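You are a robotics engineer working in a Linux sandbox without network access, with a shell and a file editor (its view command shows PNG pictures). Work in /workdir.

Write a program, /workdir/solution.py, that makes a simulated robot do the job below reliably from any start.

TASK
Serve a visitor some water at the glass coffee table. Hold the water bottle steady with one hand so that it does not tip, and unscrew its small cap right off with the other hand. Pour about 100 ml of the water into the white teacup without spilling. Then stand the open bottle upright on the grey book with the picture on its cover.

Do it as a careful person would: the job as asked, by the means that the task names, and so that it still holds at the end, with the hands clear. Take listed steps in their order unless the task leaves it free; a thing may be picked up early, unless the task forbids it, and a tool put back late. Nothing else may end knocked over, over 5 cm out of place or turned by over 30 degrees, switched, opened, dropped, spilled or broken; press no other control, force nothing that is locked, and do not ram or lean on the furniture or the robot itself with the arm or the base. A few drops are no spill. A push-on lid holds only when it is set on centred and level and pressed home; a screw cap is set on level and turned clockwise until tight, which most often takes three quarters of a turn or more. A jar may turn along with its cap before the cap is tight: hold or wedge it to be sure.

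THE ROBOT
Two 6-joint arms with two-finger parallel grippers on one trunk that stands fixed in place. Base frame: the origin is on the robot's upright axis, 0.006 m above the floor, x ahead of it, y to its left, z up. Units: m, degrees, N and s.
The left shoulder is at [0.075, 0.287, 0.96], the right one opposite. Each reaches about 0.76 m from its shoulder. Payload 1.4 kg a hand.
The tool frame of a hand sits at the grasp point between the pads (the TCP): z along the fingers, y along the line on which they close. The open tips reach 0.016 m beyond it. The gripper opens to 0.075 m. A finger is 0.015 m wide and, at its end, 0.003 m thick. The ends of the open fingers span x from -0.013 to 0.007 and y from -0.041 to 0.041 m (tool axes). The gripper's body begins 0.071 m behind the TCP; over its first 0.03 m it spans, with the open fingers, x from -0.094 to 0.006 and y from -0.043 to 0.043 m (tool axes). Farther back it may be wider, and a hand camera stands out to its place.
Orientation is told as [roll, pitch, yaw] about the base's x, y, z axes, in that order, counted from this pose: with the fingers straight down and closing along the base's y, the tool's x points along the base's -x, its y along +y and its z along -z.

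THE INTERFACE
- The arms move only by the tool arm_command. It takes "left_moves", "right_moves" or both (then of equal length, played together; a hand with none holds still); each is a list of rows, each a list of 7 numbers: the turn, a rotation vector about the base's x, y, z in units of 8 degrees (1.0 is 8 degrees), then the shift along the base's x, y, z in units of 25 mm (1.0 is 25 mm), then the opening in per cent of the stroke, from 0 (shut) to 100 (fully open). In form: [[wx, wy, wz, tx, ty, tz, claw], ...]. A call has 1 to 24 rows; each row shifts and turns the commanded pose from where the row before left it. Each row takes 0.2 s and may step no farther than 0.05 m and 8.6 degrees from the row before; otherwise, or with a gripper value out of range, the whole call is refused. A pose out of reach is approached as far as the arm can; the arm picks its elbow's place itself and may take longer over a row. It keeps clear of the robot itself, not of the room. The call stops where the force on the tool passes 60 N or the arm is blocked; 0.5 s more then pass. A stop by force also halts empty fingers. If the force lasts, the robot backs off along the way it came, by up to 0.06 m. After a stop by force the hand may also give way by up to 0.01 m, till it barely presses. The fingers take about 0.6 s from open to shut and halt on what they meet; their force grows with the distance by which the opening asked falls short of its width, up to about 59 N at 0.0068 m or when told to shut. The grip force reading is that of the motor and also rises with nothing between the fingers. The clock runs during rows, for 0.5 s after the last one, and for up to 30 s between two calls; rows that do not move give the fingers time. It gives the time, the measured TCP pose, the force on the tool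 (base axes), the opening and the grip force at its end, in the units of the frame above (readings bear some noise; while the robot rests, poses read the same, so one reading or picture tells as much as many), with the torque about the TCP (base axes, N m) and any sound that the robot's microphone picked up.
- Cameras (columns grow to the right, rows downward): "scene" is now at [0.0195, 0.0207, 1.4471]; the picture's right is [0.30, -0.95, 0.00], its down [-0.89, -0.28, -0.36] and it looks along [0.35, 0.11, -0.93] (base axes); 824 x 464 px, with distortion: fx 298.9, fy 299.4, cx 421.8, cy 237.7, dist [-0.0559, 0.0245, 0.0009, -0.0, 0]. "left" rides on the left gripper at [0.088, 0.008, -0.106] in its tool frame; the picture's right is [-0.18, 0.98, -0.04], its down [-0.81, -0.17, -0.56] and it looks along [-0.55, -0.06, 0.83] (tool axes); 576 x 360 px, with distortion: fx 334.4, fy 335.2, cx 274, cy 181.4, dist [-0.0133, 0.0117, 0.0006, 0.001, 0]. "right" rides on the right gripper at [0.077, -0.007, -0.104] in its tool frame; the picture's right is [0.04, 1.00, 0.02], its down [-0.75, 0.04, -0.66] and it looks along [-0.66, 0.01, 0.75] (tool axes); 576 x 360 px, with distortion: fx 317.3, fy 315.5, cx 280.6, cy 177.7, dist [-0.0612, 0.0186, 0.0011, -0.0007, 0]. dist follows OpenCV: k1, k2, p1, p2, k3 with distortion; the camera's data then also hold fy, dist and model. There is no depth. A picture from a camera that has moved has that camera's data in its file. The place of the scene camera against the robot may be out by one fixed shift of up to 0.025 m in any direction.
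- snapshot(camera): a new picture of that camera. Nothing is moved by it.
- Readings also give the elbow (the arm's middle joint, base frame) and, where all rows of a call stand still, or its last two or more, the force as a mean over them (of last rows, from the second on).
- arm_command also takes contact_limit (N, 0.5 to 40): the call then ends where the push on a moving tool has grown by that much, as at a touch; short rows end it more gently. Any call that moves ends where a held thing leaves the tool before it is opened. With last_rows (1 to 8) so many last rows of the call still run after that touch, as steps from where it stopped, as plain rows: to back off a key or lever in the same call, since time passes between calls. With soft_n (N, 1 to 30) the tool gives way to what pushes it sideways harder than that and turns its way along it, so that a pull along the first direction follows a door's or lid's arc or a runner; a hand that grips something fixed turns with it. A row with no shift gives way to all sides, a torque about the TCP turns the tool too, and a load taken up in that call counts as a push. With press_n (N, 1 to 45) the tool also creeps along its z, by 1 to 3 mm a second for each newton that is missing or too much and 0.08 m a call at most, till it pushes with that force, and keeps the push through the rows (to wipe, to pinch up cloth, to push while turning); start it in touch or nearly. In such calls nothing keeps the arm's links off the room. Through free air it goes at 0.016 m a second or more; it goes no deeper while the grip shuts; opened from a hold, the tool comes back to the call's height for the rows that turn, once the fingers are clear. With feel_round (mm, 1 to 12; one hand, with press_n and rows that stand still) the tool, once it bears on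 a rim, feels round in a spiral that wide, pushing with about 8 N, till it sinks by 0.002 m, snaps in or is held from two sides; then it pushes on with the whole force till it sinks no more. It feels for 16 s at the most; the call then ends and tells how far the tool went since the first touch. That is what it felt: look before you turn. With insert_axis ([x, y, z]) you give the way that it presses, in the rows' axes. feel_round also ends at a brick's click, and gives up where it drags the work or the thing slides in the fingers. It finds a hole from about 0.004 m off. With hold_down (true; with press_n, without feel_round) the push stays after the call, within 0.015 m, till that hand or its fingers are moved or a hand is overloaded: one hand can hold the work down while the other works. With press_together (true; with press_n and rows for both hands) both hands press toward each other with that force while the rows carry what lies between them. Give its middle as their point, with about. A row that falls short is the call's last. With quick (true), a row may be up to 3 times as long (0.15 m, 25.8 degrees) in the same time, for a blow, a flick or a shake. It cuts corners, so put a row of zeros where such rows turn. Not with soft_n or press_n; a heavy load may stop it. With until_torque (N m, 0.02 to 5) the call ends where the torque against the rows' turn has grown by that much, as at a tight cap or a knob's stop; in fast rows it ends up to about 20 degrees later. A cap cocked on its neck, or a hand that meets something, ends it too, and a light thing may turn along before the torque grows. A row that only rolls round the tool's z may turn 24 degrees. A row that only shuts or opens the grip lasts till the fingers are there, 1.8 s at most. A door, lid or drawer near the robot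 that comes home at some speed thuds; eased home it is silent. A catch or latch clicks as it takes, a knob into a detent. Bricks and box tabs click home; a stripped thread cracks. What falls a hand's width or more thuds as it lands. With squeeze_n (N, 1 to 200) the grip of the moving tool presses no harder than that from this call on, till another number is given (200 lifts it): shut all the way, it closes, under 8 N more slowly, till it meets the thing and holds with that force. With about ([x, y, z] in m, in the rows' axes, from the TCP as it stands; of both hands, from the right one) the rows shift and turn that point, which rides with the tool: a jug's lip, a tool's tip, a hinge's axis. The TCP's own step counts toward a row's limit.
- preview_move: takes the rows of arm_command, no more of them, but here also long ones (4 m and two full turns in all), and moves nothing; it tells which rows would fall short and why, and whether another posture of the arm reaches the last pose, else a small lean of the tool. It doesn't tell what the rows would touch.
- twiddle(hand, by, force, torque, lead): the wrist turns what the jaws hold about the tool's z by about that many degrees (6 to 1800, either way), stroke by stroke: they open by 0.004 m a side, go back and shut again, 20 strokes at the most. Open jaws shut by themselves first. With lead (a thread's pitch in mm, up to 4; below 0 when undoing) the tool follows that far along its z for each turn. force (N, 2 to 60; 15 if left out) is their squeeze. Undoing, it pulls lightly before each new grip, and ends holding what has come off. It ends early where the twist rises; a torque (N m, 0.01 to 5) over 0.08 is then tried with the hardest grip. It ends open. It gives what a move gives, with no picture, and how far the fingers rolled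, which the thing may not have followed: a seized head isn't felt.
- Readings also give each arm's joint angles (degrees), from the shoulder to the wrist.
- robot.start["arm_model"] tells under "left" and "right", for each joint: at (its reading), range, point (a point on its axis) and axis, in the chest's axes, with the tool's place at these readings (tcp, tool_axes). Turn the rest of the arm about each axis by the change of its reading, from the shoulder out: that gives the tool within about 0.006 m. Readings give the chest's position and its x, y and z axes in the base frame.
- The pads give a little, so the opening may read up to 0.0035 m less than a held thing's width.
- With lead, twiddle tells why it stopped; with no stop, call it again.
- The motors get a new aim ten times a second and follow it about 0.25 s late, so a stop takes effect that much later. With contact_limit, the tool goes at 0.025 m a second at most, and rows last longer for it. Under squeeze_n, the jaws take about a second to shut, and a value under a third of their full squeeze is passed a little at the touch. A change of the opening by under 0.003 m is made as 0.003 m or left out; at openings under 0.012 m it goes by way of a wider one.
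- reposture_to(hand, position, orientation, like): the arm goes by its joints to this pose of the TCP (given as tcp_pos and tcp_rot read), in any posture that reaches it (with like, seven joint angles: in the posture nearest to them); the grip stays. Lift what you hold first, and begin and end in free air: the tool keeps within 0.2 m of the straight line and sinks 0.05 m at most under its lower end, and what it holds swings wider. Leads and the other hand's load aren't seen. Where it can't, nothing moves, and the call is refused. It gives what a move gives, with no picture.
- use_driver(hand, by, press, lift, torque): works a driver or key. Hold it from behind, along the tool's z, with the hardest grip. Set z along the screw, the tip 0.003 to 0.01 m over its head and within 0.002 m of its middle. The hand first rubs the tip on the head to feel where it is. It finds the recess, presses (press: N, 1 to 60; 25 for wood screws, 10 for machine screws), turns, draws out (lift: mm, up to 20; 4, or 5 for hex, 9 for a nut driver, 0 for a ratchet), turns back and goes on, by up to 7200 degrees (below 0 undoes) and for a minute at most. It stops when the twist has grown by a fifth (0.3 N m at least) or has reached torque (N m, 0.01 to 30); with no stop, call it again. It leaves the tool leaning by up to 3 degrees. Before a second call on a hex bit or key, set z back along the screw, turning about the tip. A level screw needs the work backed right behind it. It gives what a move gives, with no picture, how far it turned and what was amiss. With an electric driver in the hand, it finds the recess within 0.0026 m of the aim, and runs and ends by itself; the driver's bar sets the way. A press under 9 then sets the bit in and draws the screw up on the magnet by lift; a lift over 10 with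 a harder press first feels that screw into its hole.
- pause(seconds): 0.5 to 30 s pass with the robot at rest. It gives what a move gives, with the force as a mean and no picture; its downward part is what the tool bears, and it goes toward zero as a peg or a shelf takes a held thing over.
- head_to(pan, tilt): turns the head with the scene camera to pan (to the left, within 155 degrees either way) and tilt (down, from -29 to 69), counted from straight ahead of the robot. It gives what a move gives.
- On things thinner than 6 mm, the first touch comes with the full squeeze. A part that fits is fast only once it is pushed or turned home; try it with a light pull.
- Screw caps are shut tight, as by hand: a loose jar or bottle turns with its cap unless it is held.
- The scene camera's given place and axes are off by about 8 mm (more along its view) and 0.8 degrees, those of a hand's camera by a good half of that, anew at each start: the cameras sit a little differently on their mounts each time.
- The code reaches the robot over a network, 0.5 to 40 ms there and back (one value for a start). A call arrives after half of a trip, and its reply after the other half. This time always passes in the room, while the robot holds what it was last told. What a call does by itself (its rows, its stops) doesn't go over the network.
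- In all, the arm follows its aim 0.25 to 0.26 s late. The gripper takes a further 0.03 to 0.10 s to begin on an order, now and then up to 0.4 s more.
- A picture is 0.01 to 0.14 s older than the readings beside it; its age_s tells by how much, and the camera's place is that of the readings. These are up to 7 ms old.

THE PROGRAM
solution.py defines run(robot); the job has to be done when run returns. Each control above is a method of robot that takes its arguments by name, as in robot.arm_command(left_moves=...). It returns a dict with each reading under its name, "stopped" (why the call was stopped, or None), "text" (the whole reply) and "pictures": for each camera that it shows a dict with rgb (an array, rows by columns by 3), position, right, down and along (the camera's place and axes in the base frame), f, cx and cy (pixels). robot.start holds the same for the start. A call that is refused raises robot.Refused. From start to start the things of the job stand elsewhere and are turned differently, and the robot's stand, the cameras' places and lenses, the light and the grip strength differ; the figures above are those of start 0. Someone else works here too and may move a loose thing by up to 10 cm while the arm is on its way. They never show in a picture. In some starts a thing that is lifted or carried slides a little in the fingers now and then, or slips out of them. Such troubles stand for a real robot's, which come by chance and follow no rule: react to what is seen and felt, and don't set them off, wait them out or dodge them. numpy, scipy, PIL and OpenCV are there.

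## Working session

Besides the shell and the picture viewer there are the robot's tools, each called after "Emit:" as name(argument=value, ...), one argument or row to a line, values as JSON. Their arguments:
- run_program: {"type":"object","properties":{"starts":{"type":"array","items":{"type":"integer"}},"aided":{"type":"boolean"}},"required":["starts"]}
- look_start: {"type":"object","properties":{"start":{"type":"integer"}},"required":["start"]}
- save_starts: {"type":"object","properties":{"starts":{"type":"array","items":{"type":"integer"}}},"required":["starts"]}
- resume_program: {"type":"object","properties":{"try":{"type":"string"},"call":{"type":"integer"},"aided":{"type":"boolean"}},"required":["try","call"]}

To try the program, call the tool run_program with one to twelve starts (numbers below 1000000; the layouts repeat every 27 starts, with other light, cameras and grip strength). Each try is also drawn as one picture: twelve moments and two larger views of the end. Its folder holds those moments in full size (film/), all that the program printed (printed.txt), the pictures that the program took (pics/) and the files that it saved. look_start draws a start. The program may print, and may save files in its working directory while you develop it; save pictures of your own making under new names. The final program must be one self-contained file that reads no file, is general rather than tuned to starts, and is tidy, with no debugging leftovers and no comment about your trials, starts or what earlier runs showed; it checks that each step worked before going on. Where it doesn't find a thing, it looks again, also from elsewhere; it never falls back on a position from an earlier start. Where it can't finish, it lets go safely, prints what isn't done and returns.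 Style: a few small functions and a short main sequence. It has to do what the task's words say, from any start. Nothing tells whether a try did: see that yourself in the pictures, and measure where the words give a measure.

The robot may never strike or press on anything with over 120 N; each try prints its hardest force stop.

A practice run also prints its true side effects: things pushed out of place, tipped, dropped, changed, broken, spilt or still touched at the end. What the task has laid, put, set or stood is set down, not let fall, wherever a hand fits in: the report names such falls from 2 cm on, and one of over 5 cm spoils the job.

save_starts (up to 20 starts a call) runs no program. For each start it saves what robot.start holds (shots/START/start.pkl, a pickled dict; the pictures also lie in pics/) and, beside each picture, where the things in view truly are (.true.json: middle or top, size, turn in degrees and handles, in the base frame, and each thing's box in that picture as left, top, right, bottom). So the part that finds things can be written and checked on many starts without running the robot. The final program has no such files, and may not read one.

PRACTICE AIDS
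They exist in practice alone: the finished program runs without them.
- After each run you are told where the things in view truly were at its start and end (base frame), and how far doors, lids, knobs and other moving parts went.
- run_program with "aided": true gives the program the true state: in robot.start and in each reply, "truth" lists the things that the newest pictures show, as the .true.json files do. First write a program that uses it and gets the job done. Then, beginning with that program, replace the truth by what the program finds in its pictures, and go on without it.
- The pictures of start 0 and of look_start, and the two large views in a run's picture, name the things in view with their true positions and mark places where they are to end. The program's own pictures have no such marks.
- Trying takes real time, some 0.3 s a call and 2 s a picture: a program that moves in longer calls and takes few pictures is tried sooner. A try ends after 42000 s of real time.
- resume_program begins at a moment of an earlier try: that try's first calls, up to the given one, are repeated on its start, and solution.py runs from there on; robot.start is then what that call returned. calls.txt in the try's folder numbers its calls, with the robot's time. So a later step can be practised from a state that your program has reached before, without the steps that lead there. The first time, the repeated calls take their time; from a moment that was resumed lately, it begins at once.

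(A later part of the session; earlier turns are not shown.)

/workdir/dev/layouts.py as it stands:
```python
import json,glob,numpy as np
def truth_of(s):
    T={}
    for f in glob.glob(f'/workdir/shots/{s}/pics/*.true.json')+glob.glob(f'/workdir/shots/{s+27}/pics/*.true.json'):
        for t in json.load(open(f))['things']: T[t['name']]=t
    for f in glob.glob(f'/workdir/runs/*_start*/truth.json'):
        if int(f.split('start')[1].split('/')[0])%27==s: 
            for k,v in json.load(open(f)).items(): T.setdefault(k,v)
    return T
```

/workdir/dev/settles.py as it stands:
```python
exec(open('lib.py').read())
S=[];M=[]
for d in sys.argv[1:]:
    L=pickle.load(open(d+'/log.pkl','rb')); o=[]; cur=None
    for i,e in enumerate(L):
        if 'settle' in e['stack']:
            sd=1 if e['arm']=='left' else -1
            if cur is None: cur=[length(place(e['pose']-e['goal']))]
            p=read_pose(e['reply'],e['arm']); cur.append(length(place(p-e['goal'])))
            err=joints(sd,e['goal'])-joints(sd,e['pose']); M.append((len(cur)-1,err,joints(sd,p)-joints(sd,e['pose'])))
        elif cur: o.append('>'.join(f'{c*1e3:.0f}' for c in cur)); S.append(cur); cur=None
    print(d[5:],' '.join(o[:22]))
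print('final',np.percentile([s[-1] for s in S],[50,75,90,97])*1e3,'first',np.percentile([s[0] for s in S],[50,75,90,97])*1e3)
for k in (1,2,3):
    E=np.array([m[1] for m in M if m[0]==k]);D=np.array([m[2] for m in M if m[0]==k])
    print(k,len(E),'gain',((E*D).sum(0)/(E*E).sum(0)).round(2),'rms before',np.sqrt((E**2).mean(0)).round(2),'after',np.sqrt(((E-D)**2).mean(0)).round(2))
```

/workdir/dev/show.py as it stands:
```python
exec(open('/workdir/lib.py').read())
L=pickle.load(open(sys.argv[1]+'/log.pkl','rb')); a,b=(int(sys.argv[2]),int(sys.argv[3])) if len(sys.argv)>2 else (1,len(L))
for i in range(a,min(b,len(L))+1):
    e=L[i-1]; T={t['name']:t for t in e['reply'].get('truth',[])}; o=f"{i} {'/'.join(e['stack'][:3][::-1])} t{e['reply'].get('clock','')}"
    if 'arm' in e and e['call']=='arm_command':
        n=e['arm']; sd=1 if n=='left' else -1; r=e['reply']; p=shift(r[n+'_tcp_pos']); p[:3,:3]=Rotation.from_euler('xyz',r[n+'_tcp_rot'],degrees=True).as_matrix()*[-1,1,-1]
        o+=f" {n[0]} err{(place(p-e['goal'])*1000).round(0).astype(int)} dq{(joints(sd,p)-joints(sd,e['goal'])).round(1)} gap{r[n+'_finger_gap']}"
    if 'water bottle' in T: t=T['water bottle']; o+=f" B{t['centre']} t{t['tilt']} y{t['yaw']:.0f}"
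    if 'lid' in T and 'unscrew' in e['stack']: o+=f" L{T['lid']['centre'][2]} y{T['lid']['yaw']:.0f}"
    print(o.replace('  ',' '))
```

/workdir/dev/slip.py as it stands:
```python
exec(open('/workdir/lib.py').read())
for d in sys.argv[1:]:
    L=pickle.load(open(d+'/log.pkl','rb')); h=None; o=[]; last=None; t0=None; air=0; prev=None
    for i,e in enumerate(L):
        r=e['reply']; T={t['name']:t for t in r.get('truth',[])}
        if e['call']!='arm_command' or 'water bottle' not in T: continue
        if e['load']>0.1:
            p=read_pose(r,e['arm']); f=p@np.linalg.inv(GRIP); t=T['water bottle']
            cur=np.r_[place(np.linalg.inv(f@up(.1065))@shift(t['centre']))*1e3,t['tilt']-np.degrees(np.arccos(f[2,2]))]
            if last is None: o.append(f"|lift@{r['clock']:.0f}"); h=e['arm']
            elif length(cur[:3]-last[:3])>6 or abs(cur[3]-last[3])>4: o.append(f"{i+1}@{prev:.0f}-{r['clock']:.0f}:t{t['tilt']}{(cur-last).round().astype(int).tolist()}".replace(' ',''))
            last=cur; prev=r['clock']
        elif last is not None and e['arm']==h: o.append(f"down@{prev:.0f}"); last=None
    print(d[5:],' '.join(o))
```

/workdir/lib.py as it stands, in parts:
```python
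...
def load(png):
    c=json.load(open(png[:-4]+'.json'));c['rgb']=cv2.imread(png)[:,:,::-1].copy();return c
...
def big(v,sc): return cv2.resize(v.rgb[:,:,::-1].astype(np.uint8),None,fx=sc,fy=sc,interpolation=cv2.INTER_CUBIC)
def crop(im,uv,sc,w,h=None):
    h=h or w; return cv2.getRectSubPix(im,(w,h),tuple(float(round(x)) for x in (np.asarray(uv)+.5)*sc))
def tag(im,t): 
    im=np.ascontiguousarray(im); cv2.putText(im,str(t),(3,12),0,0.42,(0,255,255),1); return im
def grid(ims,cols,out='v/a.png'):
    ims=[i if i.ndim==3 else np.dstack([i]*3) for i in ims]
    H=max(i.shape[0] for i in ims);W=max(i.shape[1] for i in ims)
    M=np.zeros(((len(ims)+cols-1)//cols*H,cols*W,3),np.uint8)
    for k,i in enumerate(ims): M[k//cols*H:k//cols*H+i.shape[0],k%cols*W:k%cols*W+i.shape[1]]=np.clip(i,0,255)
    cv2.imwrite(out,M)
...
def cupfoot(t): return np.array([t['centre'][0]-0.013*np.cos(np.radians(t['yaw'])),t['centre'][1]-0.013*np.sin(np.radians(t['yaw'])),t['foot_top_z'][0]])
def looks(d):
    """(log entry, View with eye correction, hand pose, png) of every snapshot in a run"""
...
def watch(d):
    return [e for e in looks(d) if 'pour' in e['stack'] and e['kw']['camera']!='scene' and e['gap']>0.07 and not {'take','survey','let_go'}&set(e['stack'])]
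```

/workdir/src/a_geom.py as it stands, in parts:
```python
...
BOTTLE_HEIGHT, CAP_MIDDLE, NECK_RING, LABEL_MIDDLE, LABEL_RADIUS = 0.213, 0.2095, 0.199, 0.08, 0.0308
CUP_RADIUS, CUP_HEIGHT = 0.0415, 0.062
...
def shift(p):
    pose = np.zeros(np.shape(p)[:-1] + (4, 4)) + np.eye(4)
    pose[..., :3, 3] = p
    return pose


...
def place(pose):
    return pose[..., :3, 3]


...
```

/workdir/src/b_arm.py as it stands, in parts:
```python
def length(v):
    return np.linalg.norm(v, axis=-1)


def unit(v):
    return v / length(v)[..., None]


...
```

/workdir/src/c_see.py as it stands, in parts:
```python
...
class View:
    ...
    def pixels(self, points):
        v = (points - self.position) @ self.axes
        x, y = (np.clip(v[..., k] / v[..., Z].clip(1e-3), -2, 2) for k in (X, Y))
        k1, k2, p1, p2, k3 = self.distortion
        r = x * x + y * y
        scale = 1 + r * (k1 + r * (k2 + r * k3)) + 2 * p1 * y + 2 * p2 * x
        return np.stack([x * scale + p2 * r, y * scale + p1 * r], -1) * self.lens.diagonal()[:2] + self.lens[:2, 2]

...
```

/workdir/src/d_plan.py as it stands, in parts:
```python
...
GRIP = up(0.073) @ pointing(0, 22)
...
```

View /workdir/v/a.png

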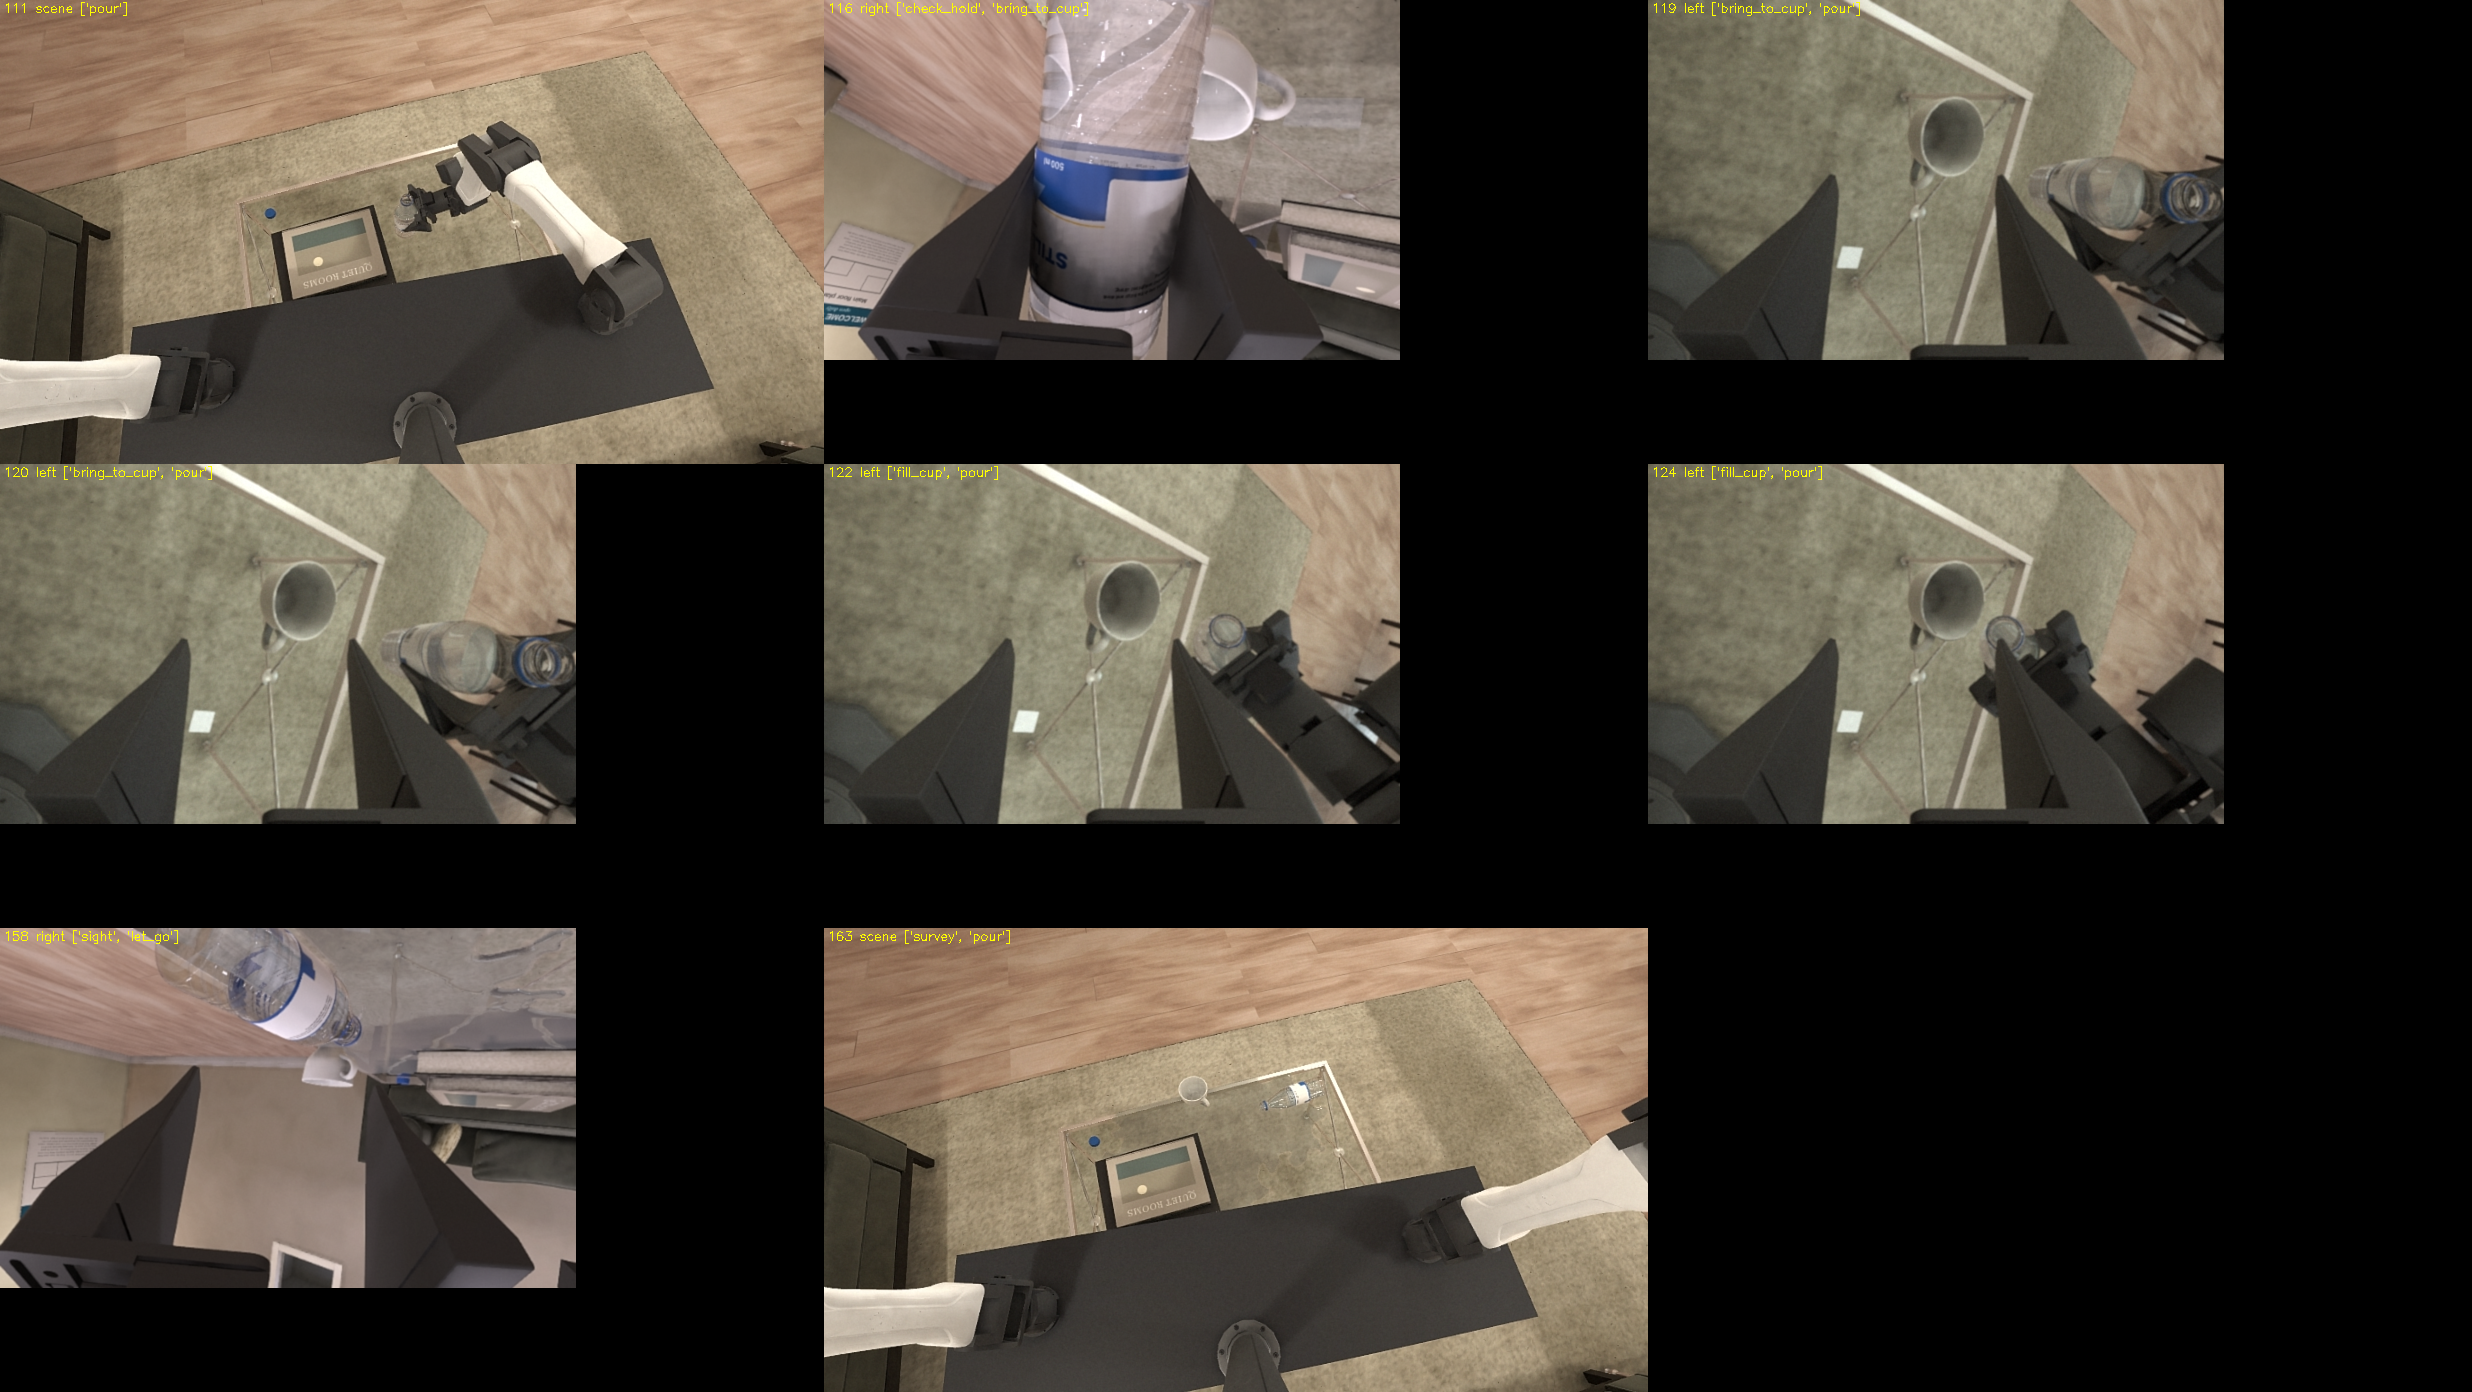

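```bash
cd /workdir && grep -n "plan pour" runs/025_start0/notes.txt; awk '/plan pour/{f=1} f' runs/025_start0/notes.txt | grep -v "rim fit\| water " | cut -c1-130 | paste -sd'|' | fold -w 4000
```

```text
59:104 plan pour into the cup 0.9058 [-35.8718 -34.1096  82.8111  47.4316   0.3983 118.9588]
64:115 plan pour into the cup 0.8855 [-47.9681 -34.9742 120.3593  51.6736   0.3685 -21.895 ]
93:172 plan pour into the cup 0.9521 [-53.8726 -30.3951  96.0767  50.4018   0.3841  20.0062]
104 plan pour into the cup 0.9058 [-35.8718 -34.1096  82.8111  47.4316   0.3983 118.9588]|107 hold 0.79 [0.8] [0.3]|110 hold 0.78 [0.7] [0.7]|113 cup moved [-0.0131 -0.0462  0.    ]|115 plan pour into the cup 0.8855 [-47.9681 -34.9742 120.3593  51.6736   0.3685 -21.895 ]|116 hold 0.77 [0.4] [0.3]|118 hold 0.72 [0.3] [0.2]|121 cup moved [0.0018 0.0016 0.    ]|124 tilt 58 0|124 aim 0.29 0.88 [ 16. -12.   0.]|153 label fit 0.5 [-15.9  -5.8  16.9] [4.2 4.1]|158 open bottle 0.534 [ 0.006 -0.008  0.   ]|158 book 0.8767 [ 0.3714 -0.3841  0.4649]|158 plan take the bottle 0.4147 [-81.4032]|162 book 0.8766 [ 0.3714 -0.3841  0.4649]|164 label fit 0.6 [-1.9 -3.7  3.1] [-0.9  6.4]|166 label fit 0.62 [6.2 1.  0.7] [-1.3  3.3]|168 label fit 0.59 [1.4 4.2 0.8] [-0.9  2.3]|171 held [0.3494 0.1946 0.3954] [-0.002  -0.      0.0734] 0.0566 14.5|171 scene error [ 0.      0.     -0.0046]|172 book 0.8776 [ 0.3714 -0.3841  0.4604]|172 plan pour into the cup 0.9521 [-53.8726 -30.3951  96.0767  50.4018   0.3841  20.0062]|175 hold 0.83 [0.7] [0.9]|178 hold 0.8 [0.3] [0.5]|181 cup moved [0.0011 0.0002 0.    ]|184 tilt 58 0|184 aim 0.4 0.89 [ 12. -29.   0.]|186 tilt 58 0|186 aim 0.42 0.91 [  7. -15.   0.]|188 tilt 58 0|188 aim 0.37 0.91 [ 3. -7.  0.]|190 tilt 59 0|190 aim 0.36 0.92 [ 2. -4.  0.]|192 tilt 60 0|192 aim 0.41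 0.92 [ 1. -1.  0.]|194 tilt 61 0|194 aim 0.38 0.92 [ 1. -0.  0.]|196 tilt 62 0|196 aim 0.39 0.91 [-0.  1.  0.]|198 tilt 63 0|198 aim 0.43 0.92 [0. 0. 0.]|200 tilt 64 0|200 aim 0.44 0.91 [0. 0. 0.]|202 tilt 65 0|202 aim 0.46 0.92 [ 0. -1.  0.]|204 tilt 66 0|204 aim 0.44 0.92 [0. 1. 0.]|206 tilt 67 0|206 aim 0.4 0.92 [0. 1. 0.]|208 tilt 68 0|208 aim 0.39 0.91 [-1. -0.  0.]|210 tilt 69 0|210 aim 0.41 0.9 [ 0. -0.  0.]|212 tilt 70 0|212 aim 0.44 0.91 [0. 1. 0.]|214 tilt 71 0|214 aim 0.43 0.9 [-0.  1.  0.]|216 tilt 72 0|216 aim 0.39 0.91 [0. 0. 0.]|218 tilt 73 0|218 aim 0.46 0.9 [-1.  0.  0.]|220 tilt 74 0|220 aim 0.49 0.91 [-1.  1.  0.]|222 tilt 75 0|222 aim 0.49 0.91 [-1.  0.  0.]|224 tilt 76 0|224 aim 0.49 0.9 [0. 0. 0.]|226 tilt 77 0|226 aim 0.48 0.89 [-0.  0.  0.]|228 tilt 78 0|228 aim 0.45 0.88 [-0.  1.  0.]|230 tilt 79 0|230 aim 0.47 0.88 [-0. -0.  0.]|232 tilt 80 0|232 aim 0.49 0.89 [-1. -0.  0.]|234 tilt 81 6.12|234 aim 0.51 0.86 [-1. -0.  0.]|236 tilt 82 16.2773|236 aim 0.54 0.86 [-1. -1.  0.]|238 tilt 82 35.2784|238 aim 0.55 0.86 [-0. -1.  0.]|240 tilt 81.5 45.3164|240 aim 0.51 0.86 [ 1. -1.  0.]|242 tilt 81.5 46.9996|242 aim 0.49 0.85 [0. 1. 0.]|244 tilt 81.9 54.8373|244 aim 0.5 0.85 [0. 0. 0.]|246 tilt 81.9 59.3384|246 aim 0.49 0.87 [0. 0. 0.]|248 tilt 81.9 59.6089|248 aim 0.48 0.83 [ 0. -0.  0.]|250 tilt 82.3 65.6698|250 aim 0.55 0.85 [-1.  0.  0.]|252 tilt 82.3 67.9164|252 aim 0.49 0.83 [-0. -0.  0.]|254 tilt 82.7 67.9528|254 aim 0.54 0.86 [0. 0. 0.]|256 tilt 83.1 73.1685|256 aim 0.53 0.86 [-0.  0.  0.]|258 tilt 83.1 76.6078|258 aim 0.49 0.87 [-1.  0.  0.]|260 tilt 83.5 80.2957|260 aim 0.52 0.84 [-0.  0.  0.]|262 tilt 83.9 83.1572|262 aim 0.49 0.85 [-0.  0.  0.]|264 tilt 84.3 89.2448|264 aim 0.44 0.85 [ 0. -1.  0.]|266 tilt 84.3 95.3845|269 calm 98.0341|274 hold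 0.79 [0.3] [0.4]|274 plan pass the bottle from hand to hand 0.9717 [  0.3798   0.0313 -92.5879  91.3687]|277 hold 0.82 [0.4] [0.8]|290 hold 0.82 [0.8] [0.8]|290 set down [0.3909 0.0223 0.3978] [ 0.0111 -0.009   0.0025] 2.9815|294 label fit 0.56 [-13.4 -10.9  -4.5] [-0.2  6.2]|295 plan take the bottle 0.9972 [90.9257]|301 book 0.7099 [ 0.3714 -0.3841  0.4604]|303 label fit 0.58 [-14.8  -3.1   7.5] [1.6 2.7]|305 label fit 0.64 [-1.6  0.5  2. ] [ 3.3 -0.5]|307 label fit 0.6 [2.9 1.6 0.7] [ 3.4 -1.7]|310 held [0.3738 0.0377 0.411 ] [0.0015 0.0001 0.0715] 0.0563 16.5|310 scene error [0.     0.     0.0156]|313 hold 0.69 [0.2] [0.7]|314 book 0.5449 [ 0.3654 -0.3781  0.476 ]|314 plan reach the book 0.795 [  0.0086   0.0237 -73.8256]|317 book still 0.5199|318 hold 0.68 [0.5] [0.6]|332 hold 0.66 [3.1] [0.7]|332 set down [ 0.4019 -0.3982  0.4725] [ 0.0078 -0.0031 -0.0035] 1.7141|3
36 label fit 0.71 [-3.9  0.4 -1.6] [2.3 3.9]|339 book 0.7948 [ 0.3714 -0.3841  0.476 ]|339 open bottle 0.6596 [ 0.008 -0.02   0.   ]
```

```bash
cd /workdir && head -30 runs/025_start2/notes.txt | cut -c1-170; python dev/show.py runs/025_start2 1 16 | cut -c1-170; tail -12 runs/025_start5/notes.txt
```

```text
7 book 0.4864 [ 0.0942 -0.6999  0.475 ]
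7 rim fit 0.83 [ 0.3524 -0.0104  0.4899]
9 book 0.6651 [ 0.0462 -0.5319  0.475 ]
9 rim fit 0.2 [-0.1524 -0.724   0.4546]
9 rim fit 0.22 [-0.113  -0.457   0.4478]
9 rim fit 0.24 [-0.204  -0.6733  0.4851]
10 plan reach the bottle with both hands 0.1434 [  0.2539  -0.1001 -93.4519 -92.792   64.4617]
10 plan reach the bottle 0.162 [ 50.8983  86.1553 135.9193]
10 TROUBLE opening the bottle the right arm cannot reach that far
12 book 0.483 [ 0.0942 -0.6999  0.475 ]
12 rim fit 0.84 [ 0.3517 -0.0106  0.4914]
12 plan reach the bottle with both hands 0.1813 [  0.2489  -0.0951 -94.5669 -94.5945  38.5742]
12 plan reach the bottle 0.1418 [ 42.1417  77.8064 122.3217]
12 TROUBLE opening the bottle the right arm cannot reach that far
14 book 0.4782 [ 0.0942 -0.6999  0.475 ]
14 rim fit 0.84 [ 0.352  -0.0105  0.4906]
14 plan reach the bottle with both hands 0.1424 [  0.2596  -0.0943 -92.1521 -91.4049  33.8299]
14 plan reach the bottle 0.1452 [ 46.2823  82.0227 124.7649]
14 TROUBLE opening the bottle the right arm cannot reach that far
16 book 0.4817 [ 0.0942 -0.6999  0.475 ]
16 rim fit 0.84 [ 0.3519 -0.0105  0.4907]
16 plan reach the bottle with both hands 0.1843 [  0.2548  -0.0943 -93.7987 -93.1151  40.1826]
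16 plan reach the bottle 0.1478 [ 41.6614  77.3714 122.6511]
16 TROUBLE opening the bottle the right arm cannot reach that far
18 book 0.4784 [ 0.0942 -0.6999  0.475 ]
18 rim fit 0.84 [ 0.352  -0.0106  0.4909]
18 plan reach the bottle with both hands 0.1813 [  0.2489  -0.0951 -94.5669 -94.5945  38.5742]
18 plan reach the bottle 0.1805 [ 45.7381  81.0268 119.9198]
18 TROUBLE opening the bottle the right arm cannot reach that far
20 book 0.4879 [ 0.0942 -0.6999  0.475 ]
1 __init__/__init__ t B[0.286, -0.32, 0.512] t0 y-156
2 __init__/__init__ t B[0.286, -0.32, 0.512] t0 y-156
3 travel/follow/send t5.5 l err[ 250 -133 -84] dq[32.6 10.3 -5.3 12.7 0.1 11.3] gap0.075 B[0.286, -0.32, 0.512] t0 y-156
4 travel/follow/send t8.0 l err[ 1 -1 -2] dq[ 0.2 0.1 0.1 0.2 -0. -0.1] gap0.075 B[0.286, -0.32, 0.512] t0 y-156
5 travel/follow/send t12.1 r err[ 1 0 -2] dq[ 0.  0.4 -0.5 0.8 -0.3 0.1] gap0.075 B[0.286, -0.32, 0.512] t0 y-156
6 open_bottle/survey t13.3 B[0.286, -0.32, 0.512] t0 y-156
7 open_bottle/survey/scene t B[0.286, -0.32, 0.512] t0 y-156
8 travel/follow/send t23.1 r err[ 2 1 -1] dq[ 0.1 0.1 -0.1 0.3 -0.4 0.1] gap0.075 B[0.286, -0.32, 0.512] t0 y-156
9 survey/look_over/look t B[0.286, -0.32, 0.512] t0 y-156
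10 travel/follow/send t29.8 r err[-1 1 -2] dq[-0.3 -0.  0.1 0.4 -0.4 0.1] gap0.075 B[0.286, -0.32, 0.512] t0 y-156
11 open_bottle/survey t44.3 B[0.286, -0.32, 0.512] t0 y-156
12 open_bottle/survey/scene t B[0.286, -0.32, 0.512] t0 y-156
13 open_bottle/survey t59.6 B[0.286, -0.32, 0.512] t0 y-156
14 open_bottle/survey/scene t B[0.286, -0.32, 0.512] t0 y-156
15 open_bottle/survey t74.5 B[0.286, -0.32, 0.512] t0 y-156
16 open_bottle/survey/scene t B[0.286, -0.32, 0.512] t0 y-156
249 book 0.7114 [ 0.3663 -0.3081  0.4932]
249 rim fit 0.83 [0.3608 0.2692 0.5238]
249 open bottle 0.3465 [ 0.028 -0.034  0.   ]
249 TROUBLE checking that it stands there the open bottle is not in sight
250 book 0.714 [ 0.3663 -0.3081  0.4932]
250 rim fit 0.83 [0.3603 0.2687 0.5252]
250 open bottle 0.3579 [ 0.028 -0.034  0.   ]
250 TROUBLE checking that it stands there the open bottle is not in sight
251 book 0.7109 [ 0.3663 -0.3081  0.4932]
251 rim fit 0.83 [0.36   0.2686 0.5259]
251 open bottle 0.3255 [-0.002  0.066  0.   ]
251 TROUBLE checking that it stands there the open bottle is not in sight
```

```bash
cd /workdir && cat > t15.py <<'E'
exec(open('lib.py').read())
# true lip place against the cup during the pour
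for d in sys.argv[1:]:
    W=[e for e in watch('runs/'+d) if 'fill_cup' in e['stack']]; T0=truth_of(int(d[9:])%27); o=[]
    for e in [W[0],W[len(W)//3],W[-8],W[-1]]:
        g=e['other']@np.linalg.inv(GRIP); t=e['T']['water bottle']; a=np.radians(t['tilt']); h=unit(g[:2,2]); ax=np.r_[h*np.sin(a),np.cos(a)]
        cup=cupfoot({**T0,**e['T']}['teacup'])+[0,0,CUP_HEIGHT]
        lip=np.array(t['centre'])+0.1065*ax+0.011*np.r_[h*np.cos(a),-np.sin(a)]-cup
        bel=place(g@shift([.011,0,BOTTLE_HEIGHT]))-e['world']['cup']-[0,0,CUP_HEIGHT]
        o.append(f"t{t['tilt']} along {lip[:2]@h*1e3:.0f} aside {np.cross(np.r_[h,0],lip)[2]*1e3:.0f} up {lip[2]*1e3:.0f} (belief {bel[2]*1e3:.0f})")
    print(d,' | '.join(o))
E
python t15.py 025_start0 025_start5 025_start9 025_start21
cat > t14.py <<'E'
exec(open('lib.py').read())
d=sys.argv[1]; sc=float(sys.argv[2]); idx=list(map(int,sys.argv[3:])); ims=[]
for e in looks(d):
    if e['i'] in idx:
        im=big(e['view'],sc)
        if sc>1: im=crop(im,e['view'].pixels(e['world']['cup']+[0,0,0.08]),sc,400)
        ims.append(tag(im,f"{e['i']} {e['kw']['camera']} {e['stack'][1:3]}"))
grid(ims,3)
E
python t14.py runs/025_start0 2 124 184 232 236 238 269
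```

```text
025_start0 t56 along -5 aside -5 up 89 (belief 98) | t70 along -43 aside 2 up 41 (belief 61) | t83 along -42 aside 0 up 8 (belief 30) | t85 along -42 aside 0 up 8 (belief 31)
025_start5 t60 along -19 aside 11 up 92 (belief 108) | t72 along -15 aside 7 up 52 (belief 67) | t80 along -13 aside -0 up 27 (belief 41) | t82 along -15 aside 0 up 27 (belief 41)
025_start9 t57 along -18 aside 8 up 104 (belief 101) | t71 along -3 aside 2 up 61 (belief 57) | t79 along -2 aside -3 up 43 (belief 38) | t80 along -3 aside 2 up 40 (belief 34)
025_start21 t59 along -3 aside 2 up 92 (belief 100) | t71 along -18 aside 2 up 55 (belief 64) | t83 along -18 aside -0 up 23 (belief 33) | t84 along -19 aside 2 up 24 (belief 34)
```

View /workdir/v/a.png

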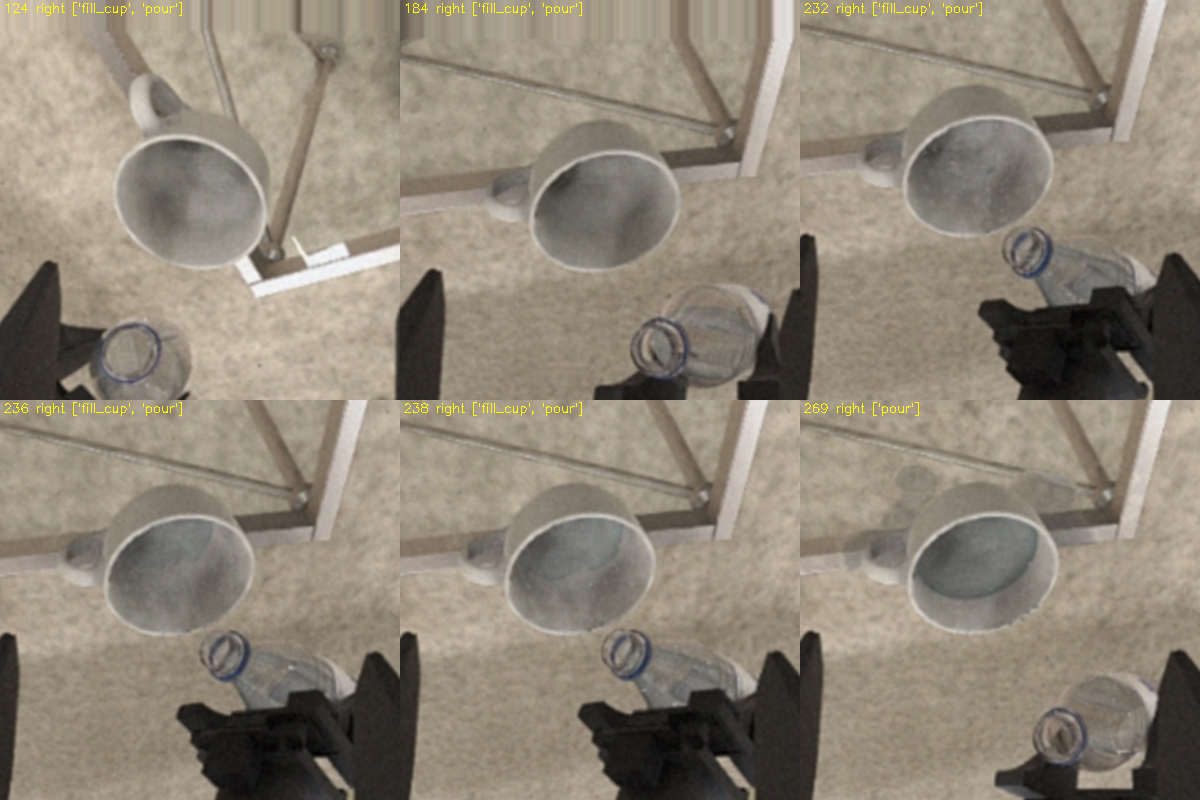

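```bash
cd /workdir && cat > dev/moved.py <<'E'
exec(open('/workdir/lib.py').read())
# things whose true place jumped between calls
for d in sys.argv[1:]:
    if not os.path.exists(d+'/log.pkl'): continue
    L=pickle.load(open(d+'/log.pkl','rb')); last={}; o=[]
    for i,e in enumerate(L):
        for t in e['reply'].get('truth',[]):
            n=t['name']; c=np.array(t.get('centre',t.get('top',[0,0,0])))
            held=n in('water bottle','lid') and (min(e['reply'].get('left_finger_gap',0),e['reply'].get('right_finger_gap',0))<0.07)
            if n in last and not held and length(c-last[n])>0.012: o.append(f"{i+1}:{n}{((c-last[n])*1e3).round().astype(int).tolist()}@{e['stack'][2:4]}")
            last[n]=c
    if o: print(d[5:],*o[:4])
E
python dev/moved.py runs/01[7-9]_* runs/02*; python dev/slip.py runs/025_start21 runs/025_start9; grep -n "hold\|slipped\|TROUBLE" runs/025_start21/notes.txt | paste -sd'|'; grep -n "rim fit" runs/025_start0/notes.txt | head -4;  python - <<'E'
exec(open('/workdir/lib.py').read())
print(cupfoot(truth_of(0)['teacup']))
for s in range(0,27,3):
    T=truth_of(s); print(s,[(n,T[n].get('size')) for n in ('teacup','water bottle','lid') if n in T])
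E
```

```text
018_start5 114:water bottle[-31, 9, -70]@['line', 'let_go']
019_start12 9:water bottle[-10, -20, 0]@['travel', '_run'] 9:lid[-10, -20, 0]@['travel', '_run']
021_start3 156:water bottle[-9, 11, -2]@['let_go', 'stand_on_book']
024_start1 123:lid[-2, 22, -1]@['let_go', 'clear_away']
025_start0 151:water bottle[-14, -11, -1]@['line', 'let_go']
025_start17 41:lid[10, 8, -1]@['let_go', 'set_down'] 155:water bottle[6, 21, -71]@['let_go', 'clear_away'] 155:teacup[60, 260, 0]@['let_go', 'clear_away']
025_start21 292:water bottle[-19, -10, -41]@['let_go', 'clear_away']
025_start9 75:water bottle[15, -8, -1]@['let_go', 'set_down'] 75:lid[24, -17, -1]@['let_go', 'set_down'] 324:water bottle[-3, -14, -2]@['let_go', 'set_down']
025_start21 |lift@51 down@69 |lift@204 112@204-206:t0[-12,-2,-38,-1] down@206 |lift@255 down@376 |lift@415 271@415-417:t1[-3,1,-13,0] 275@426-427:t1[1,-1,-13,0] down@450 |lift@492 320@494-503:t8[-3,0,-6,0] down@520
025_start9 |lift@51 23@51-53:t0[-6,2,-40,0] down@58 |lift@111 58@113-121:t8[5,4,-3,0] 59@121-124:t7[4,-2,6,4] down@138 |lift@215 down@233 |lift@353 204@355-362:t36[0,6,-1,0] 308@460-465:t6[-9,2,3,3] down@478
40:113 hold 0.17 [3.3] [2.6]|41:113 TROUBLE pouring the water the bottle has slipped in the hand|61:140 hold 0.85 [0.5] [0.4]|62:143 hold 0.71 [1.2] [0.5]|183:233 hold 0.71 [1.3] [1.1]|185:235 hold 0.77 [0.5] [1.2]|186:249 hold 0.76 [1.6] [2.1]|197:272 hold 0.56 [3.4] [11.]|198:272 slipped [ 0.0033 -0.0007  0.0846] 26.9285|203:277 hold 0.57 [4.2] [12.]|204:277 slipped [ 0.0044 -0.0001  0.0965] 31.0828|205:277 TROUBLE standing the bottle on the book the bottle has slipped in the hand|218:318 hold 0.75 [0.3] [0.3]|223:323 hold 0.65 [1.7] [2.3]|224:335 hold 0.64 [0.7] [1.4]
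2:7 rim fit 0.36 [ 0.4193 -0.1389  0.3835]
3:7 rim fit 0.47 [ 0.1021 -0.5573  0.4006]
4:7 rim fit 0.51 [0.2849 0.2375 0.4406]
6:9 rim fit 0.18 [ 0.366  -0.6717  0.4107]
[0.2622 0.246  0.407 ]
0 [('teacup', [0.112, 0.086, 0.062]), ('water bottle', [0.064, 0.064, 0.213]), ('lid', [0.032, 0.032, 0.013])]
3 [('teacup', [0.112, 0.086, 0.062]), ('water bottle', [0.064, 0.064, 0.213]), ('lid', [0.032, 0.032, 0.013])]
6 [('teacup', [0.112, 0.086, 0.062]), ('water bottle', [0.064, 0.064, 0.213]), ('lid', [0.032, 0.032, 0.013])]
9 [('teacup', [0.112, 0.086, 0.062]), ('water bottle', [0.064, 0.064, 0.213]), ('lid', [0.032, 0.032, 0.013])]
12 [('teacup', [0.112, 0.086, 0.062]), ('water bottle', [0.064, 0.064, 0.213]), ('lid', [0.032, 0.032, 0.013])]
15 [('teacup', [0.112, 0.086, 0.062]), ('water bottle', [0.064, 0.064, 0.213]), ('lid', [0.032, 0.032, 0.013])]
18 [('teacup', [0.112, 0.086, 0.062]), ('water bottle', [0.064, 0.064, 0.213]), ('lid', [0.032, 0.032, 0.013])]
21 [('teacup', [0.112, 0.086, 0.062]), ('water bottle', [0.064, 0.064, 0.213]), ('lid', [0.032, 0.032, 0.013])]
24 [('teacup', [0.112, 0.086, 0.062]), ('water bottle', [0.064, 0.064, 0.213]), ('lid', [0.032, 0.032, 0.013])]
```

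```bash
cd /workdir && grep -n "plan\|TROUBLE\|slipped" runs/025_start9/notes.txt | cut -c1-150; cat t8.py; cat dev/layouts.py; python dev/settles.py runs/025_start{0,5,9,21,17} | cut -c1-400
```

```text
11:24 TROUBLE opening the bottle the bottle has slipped in the hand
23:57 plan reach the bottle with both hands 0.3641 [  0.4061  -0.0676  -8.9931  92.0214 -46.1397]
25:60 slipped [0.0012 0.0004 0.0776] 19.4448
29:79 plan reach the bottle with both hands -0.1176 [  0.4278  -0.0683  53.3659  82.6629 -45.1174]
37:92 plan reach the cap -0.4891 [  0.4314  -0.0806 -71.511   82.6629 -45.7591]
38:92 TROUBLE opening the bottle there is no way to reach the cap
50:118 plan reach the bottle with both hands 0.3727 [  0.3985  -0.0565  77.2904  89.672  -47.9964]
55:136 plan reach the bottle with both hands 0.6407 [  0.4131  -0.0463  16.6319  91.6927 -56.389 ]
63:150 plan reach the cap 0.5474 [  0.4109  -0.0541  42.1452  91.6927 -52.8777]
76:183 plan lay the cap down 0.589 [  0.5288   0.1508 -12.8104 -14.6923]
80:200 plan pour into the cup 1.0539 [ 122.3148  -19.8347  -41.6884   57.0579    0.2894 -102.9962]
221:306 plan reach the book 0.822 [ -0.       0.     -67.3498]
exec(open('lib.py').read())
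class A: pass
L,R=A(),A(); L.side,R.side,L.other,R.other,L.name,R.name=1,-1,R,L,'L','R'
L.offset,R.offset=vec(.01,.011,0),vec(.01,-.011,0)
D=pickle.load(open('dev/layouts.pkl','rb'))
def one(s):
    w=Layout(); w.__dict__.update({k:v for k,v in D[s].items() if k!='hold'})
    g=[w.plan_grip(a)[1] for a in (L,R)]; m=(L,R)[int(np.argmax(g))]
    o=f"{s:2} b{w.bottle[:2].round(2)} grip{np.round(g,1)} ho{w.plan_handover(L)[1]:.1f}"
    for a in (L,R):
        (x,y,_,yaw,_),sc=w.plan_uncapping(a,a if w.plan_grip(a)[1]>0.5 else m); ip=w.plan_uncapping(a)[1]; b=w.bottle; w.bottle=vec(x,y,b[2]); a.goal=standing(*w.bottle,yaw)@GRIP; cr=w.plan_cap_rest(a.other)[1]; w.bottle=b
        o+=f" |{a.name} inpl{ip:5.1f} unc{sc:5.1f} rest{cr:5.1f} pour{w.plan_pour(a)[1]:5.1f} book{w.plan_book(a)[1]:5.1f}"
    return o
import multiprocessing as mp
with mp.Pool(2) as p: print('\n'.join(p.map(one,[int(a) for a in sys.argv[1:]] or range(27))))
import json,glob,numpy as np
def truth_of(s):
    T={}
    for f in glob.glob(f'/workdir/shots/{s}/pics/*.true.json')+glob.glob(f'/workdir/shots/{s+27}/pics/*.true.json'):
        for t in json.load(open(f))['things']: T[t['name']]=t
    for f in glob.glob(f'/workdir/runs/*_start*/truth.json'):
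        if int(f.split('start')[1].split('/')[0])%27==s: 
            for k,v in json.load(open(f)).items(): T.setdefault(k,v)
    return T
025_start0 3>2 3>1 8>2 5>6>2
025_start5 3>2 6>1 4>4>1 5>1 3>4>4>2 4>5>4>3
025_start9 3>8>2 4>1 3>1 3>2 5>1
025_start21 3>1 7>2 5>2 5>3>1 3>1 13>5>2 4>3>3>1 4>2
025_start17 3>2
final [1.5664 1.9582 2.2725 2.7528] first [3.5831 4.8599 6.515  9.3674]
1 24 gain [0.94 0.75 1.1  0.72 0.74 0.89] rms before [0.15 0.43 0.48 0.5  0.34 0.23] after [0.08 0.21 0.3  0.4  0.16 0.2 ]
2 8 gain [1.22 0.88 1.56 0.32 0.46 0.03] rms before [0.11 0.28 0.4  0.55 0.19 0.27] after [0.11 0.17 0.32 0.5  0.19 0.33]
3 3 gain [1.65 0.38 2.09 0.68 1.15 0.91] rms before [0.13 0.24 0.3  0.6  0.19 0.44] after [0.15 0.17 0.4  0.23 0.13 0.06]
```

```bash
cd /workdir && python dev/show.py runs/025_start21 274 297 | cut -c1-170; python dev/show.py runs/025_start9 69 79 | cut -c1-170; sed -n 23,38p runs/025_start9/notes.txt | cut -c1-140
```

```text
274 travel/follow/send t425.7 r err[24 74 12] dq[ 3.8 -1.3 -2.4  0.6 -14.1 -8.7] gap0.0554 B[0.625, -0.228, 0.633] t3 y92
275 travel/follow/send t427.4 r err[2 2 3] dq[ 0.2 -0.3 -0.  0.1 0.3 -0.1] gap0.0554 B[0.601, -0.3, 0.611] t1 y72
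276 stand_on_book/scene t B[0.601, -0.3, 0.611] t1 y72
277 set_down/check_hold/look t B[0.601, -0.3, 0.612] t1 y72
278 line/follow/send t429.8 r err[ 2 1 -1] dq[ 0.2 0.5 -0.5 -0.5 0.2 -0.2] gap0.0554 B[0.601, -0.3, 0.637] t1 y72
279 travel/follow/send t436.2 r err[93 30 95] dq[ 9.8 -15.4 -2.2  5.8  9.4  7. ] gap0.0558 B[0.55, -0.315, 0.676] t7 y140
280 travel/follow/send t438.5 r err[1 2 1] dq[ 0.4 -0.1 -0.  0.  0.1 0.1] gap0.0554 B[0.459, -0.344, 0.583] t3 y141
281 line/follow/send t439.6 r err[3 0 1] dq[ 0.2 0. -0.3 -0.2 0.1 0. ] gap0.0554 B[0.461, -0.345, 0.578] t3 y141
282 line/follow/send t440.8 r err[3 0 1] dq[ 0.2 -0.2 -0.2 0.2 0.1 -0.1] gap0.0554 B[0.461, -0.345, 0.575] t3 y141
283 line/follow/send t441.9 r err[2 0 2] dq[ 0.2 -0.3 0. -0.1 0.1 -0. ] gap0.0554 B[0.46, -0.345, 0.572] t3 y141
284 line/follow/send t443.0 r err[2 0 1] dq[ 0.1 -0.2 -0.1 0.  0.1 -0.1] gap0.0554 B[0.46, -0.345, 0.567] t3 y141
285 line/follow/send t444.1 r err[3 0 0] dq[ 0.1 0.1 -0.5 -0.1 0.1 0. ] gap0.0554 B[0.462, -0.346, 0.562] t3 y141
286 line/follow/send t445.2 r err[2 0 1] dq[ 0.2 -0.2 -0. -0.2 0. -0. ] gap0.0554 B[0.461, -0.346, 0.559] t3 y141
287 line/follow/send t446.4 r err[3 0 0] dq[ 0.2 0.2 -0.6 -0.1 0. -0.1] gap0.0554 B[0.462, -0.346, 0.554] t3 y141
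288 line/follow/send t447.5 r err[4 1 3] dq[ 0.1 -0.2 -0.2 -0.3 -0.6 0. ] gap0.0554 B[0.463, -0.344, 0.553] t4 y141
289 line/follow/send t448.6 r err[5 3 7] dq[ 0.1 -0.6 -0. -0.5 -1.6 0.1] gap0.0554 B[0.464, -0.343, 0.554] t5 y141
290 line/follow/send t449.7 r err[ 7 4 11] dq[-0. -1.1 0. -0.3 -2.5 0.2] gap0.0558 B[0.466, -0.342, 0.554] t6 y141
291 put_down/lower/send t451.0 r err[0 1 0] dq[ 0.1 -0.  0.1 -0.3 -0.1 0.3] gap0.0558 B[0.466, -0.342, 0.554] t6 y141
292 let_go/fingers/send t452.6 r err[0 0 0] dq[0. 0. 0. 0. 0. 0.] gap0.0749 B[0.447, -0.352, 0.513] t0 y145
293 line/follow/send t454.9 r err[ 2 0 -1] dq[ 0.3 0.2 -0.4 -0.4 0.5 0.6] gap0.0749 B[0.448, -0.352, 0.513] t0 y145
294 line/follow/send t457.2 r err[-2 2 0] dq[ 0.1 0.  0.4 -0.1 -0.1 -0.1] gap0.0749 B[0.448, -0.352, 0.513] t0 y145
295 let_go/sight/look t B[0.448, -0.352, 0.513] t0 y145
296 line/follow/send t460.1 r err[ 0 2 -1] dq[ 0.  0.3 0.1 -0.3 -0.5 -0.1] gap0.0749 B[0.448, -0.352, 0.513] t0 y145
297 travel/follow/send t466.4 r err[2 0 0] dq[ 0.3 0.1 -0.2 0.1 0.3 0. ] gap0.0749 B[0.448, -0.352, 0.513] t0 y145
69 line/follow/send t134.6 r err[0 0 0] dq[-0.  0.1 -0.2 0.1 0.2 0.1] gap0.0557 B[0.416, -0.072, 0.517] t8 y-174
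70 line/follow/send t135.7 r err[3 2 2] dq[-0. -0.1 -0.4 0.1 0.5 0.2] gap0.0556 B[0.418, -0.07, 0.515] t8 y-175
71 line/follow/send t136.8 r err[5 3 6] dq[-0.1 -0.6 -0.1 -0.4 0.6 0.1] gap0.0556 B[0.42, -0.069, 0.515] t8 y-175
72 line/follow/send t138.0 r err[ 6 3 10] dq[-0.1 -1.1 0.4 -0.7 1.  0. ] gap0.0556 B[0.421, -0.069, 0.515] t8 y-175
73 set_down/lower/send t139.3 r err[-1 2 0] dq[ 0.3 0.3 -0.2 -0.5 0. -0.1] gap0.0556 B[0.421, -0.069, 0.515] t8 y-175
74 set_down/check_hold/look t B[0.421, -0.069, 0.515] t8 y-175
75 let_go/fingers/send t141.5 r err[0 0 0] dq[ 0.1 0.3 -0.2 -0.4 0. -0.2] gap0.0746 B[0.436, -0.077, 0.514] t1 y174
76 line/follow/send t143.6 r err[-1 -3 -2] dq[-0.  0.4 0.1 -0.5 0.3 -0.4] gap0.0746 B[0.437, -0.078, 0.513] t0 y173
77 line/follow/send t145.9 r err[-2 -5 -2] dq[-0.  0.3 0.4 -0.1 0.2 0.1] gap0.0746 B[0.437, -0.078, 0.513] t0 y173
78 let_go/sight/look t B[0.437, -0.078, 0.513] t0 y173
79 line/follow/send t148.7 r err[-2 -2 -2] dq[ 0.2 0.3 0.4 -0.5 0.3 -0.2] gap0.0746 B[0.437, -0.078, 0.513] t0 y173
57 plan reach the bottle with both hands 0.3641 [  0.4061  -0.0676  -8.9931  92.0214 -46.1397]
60 hold 0.68 [1.9] [6.2]
60 slipped [0.0012 0.0004 0.0776] 19.4448
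74 hold 0.76 [1.6] [2.6]
74 set down [ 0.4136 -0.0613  0.4123] [ 0.0076  0.0063 -0.0055] 1.9348
78 label fit 0.62 [15.1 -4.4 -5.2] [2.3 2.5]
79 plan reach the bottle with both hands -0.1176 [  0.4278  -0.0683  53.3659  82.6629 -45.1174]
82 book 0.5032 [ 0.3412 -0.2733  0.4828]
82 rim fit 0.86 [0.404  0.0566 0.4998]
84 label fit 0.64 [-3.5  1.3 -3. ] [-0.4  4.6]
86 label fit 0.78 [-5.2  3.6  4. ] [-1.1 -3.6]
88 label fit 0.72 [-1.5  1.1 -0.4] [-0.7 -2.1]
91 held [ 0.4314 -0.0806  0.4191] [-0.0009 -0.      0.0728] 0.0564 15.6
92 scene error [-0.0006  0.0017  0.0013]
92 plan reach the cap -0.4891 [  0.4314  -0.0806 -71.511   82.6629 -45.7591]
92 TROUBLE opening the bottle there is no way to reach the cap
```

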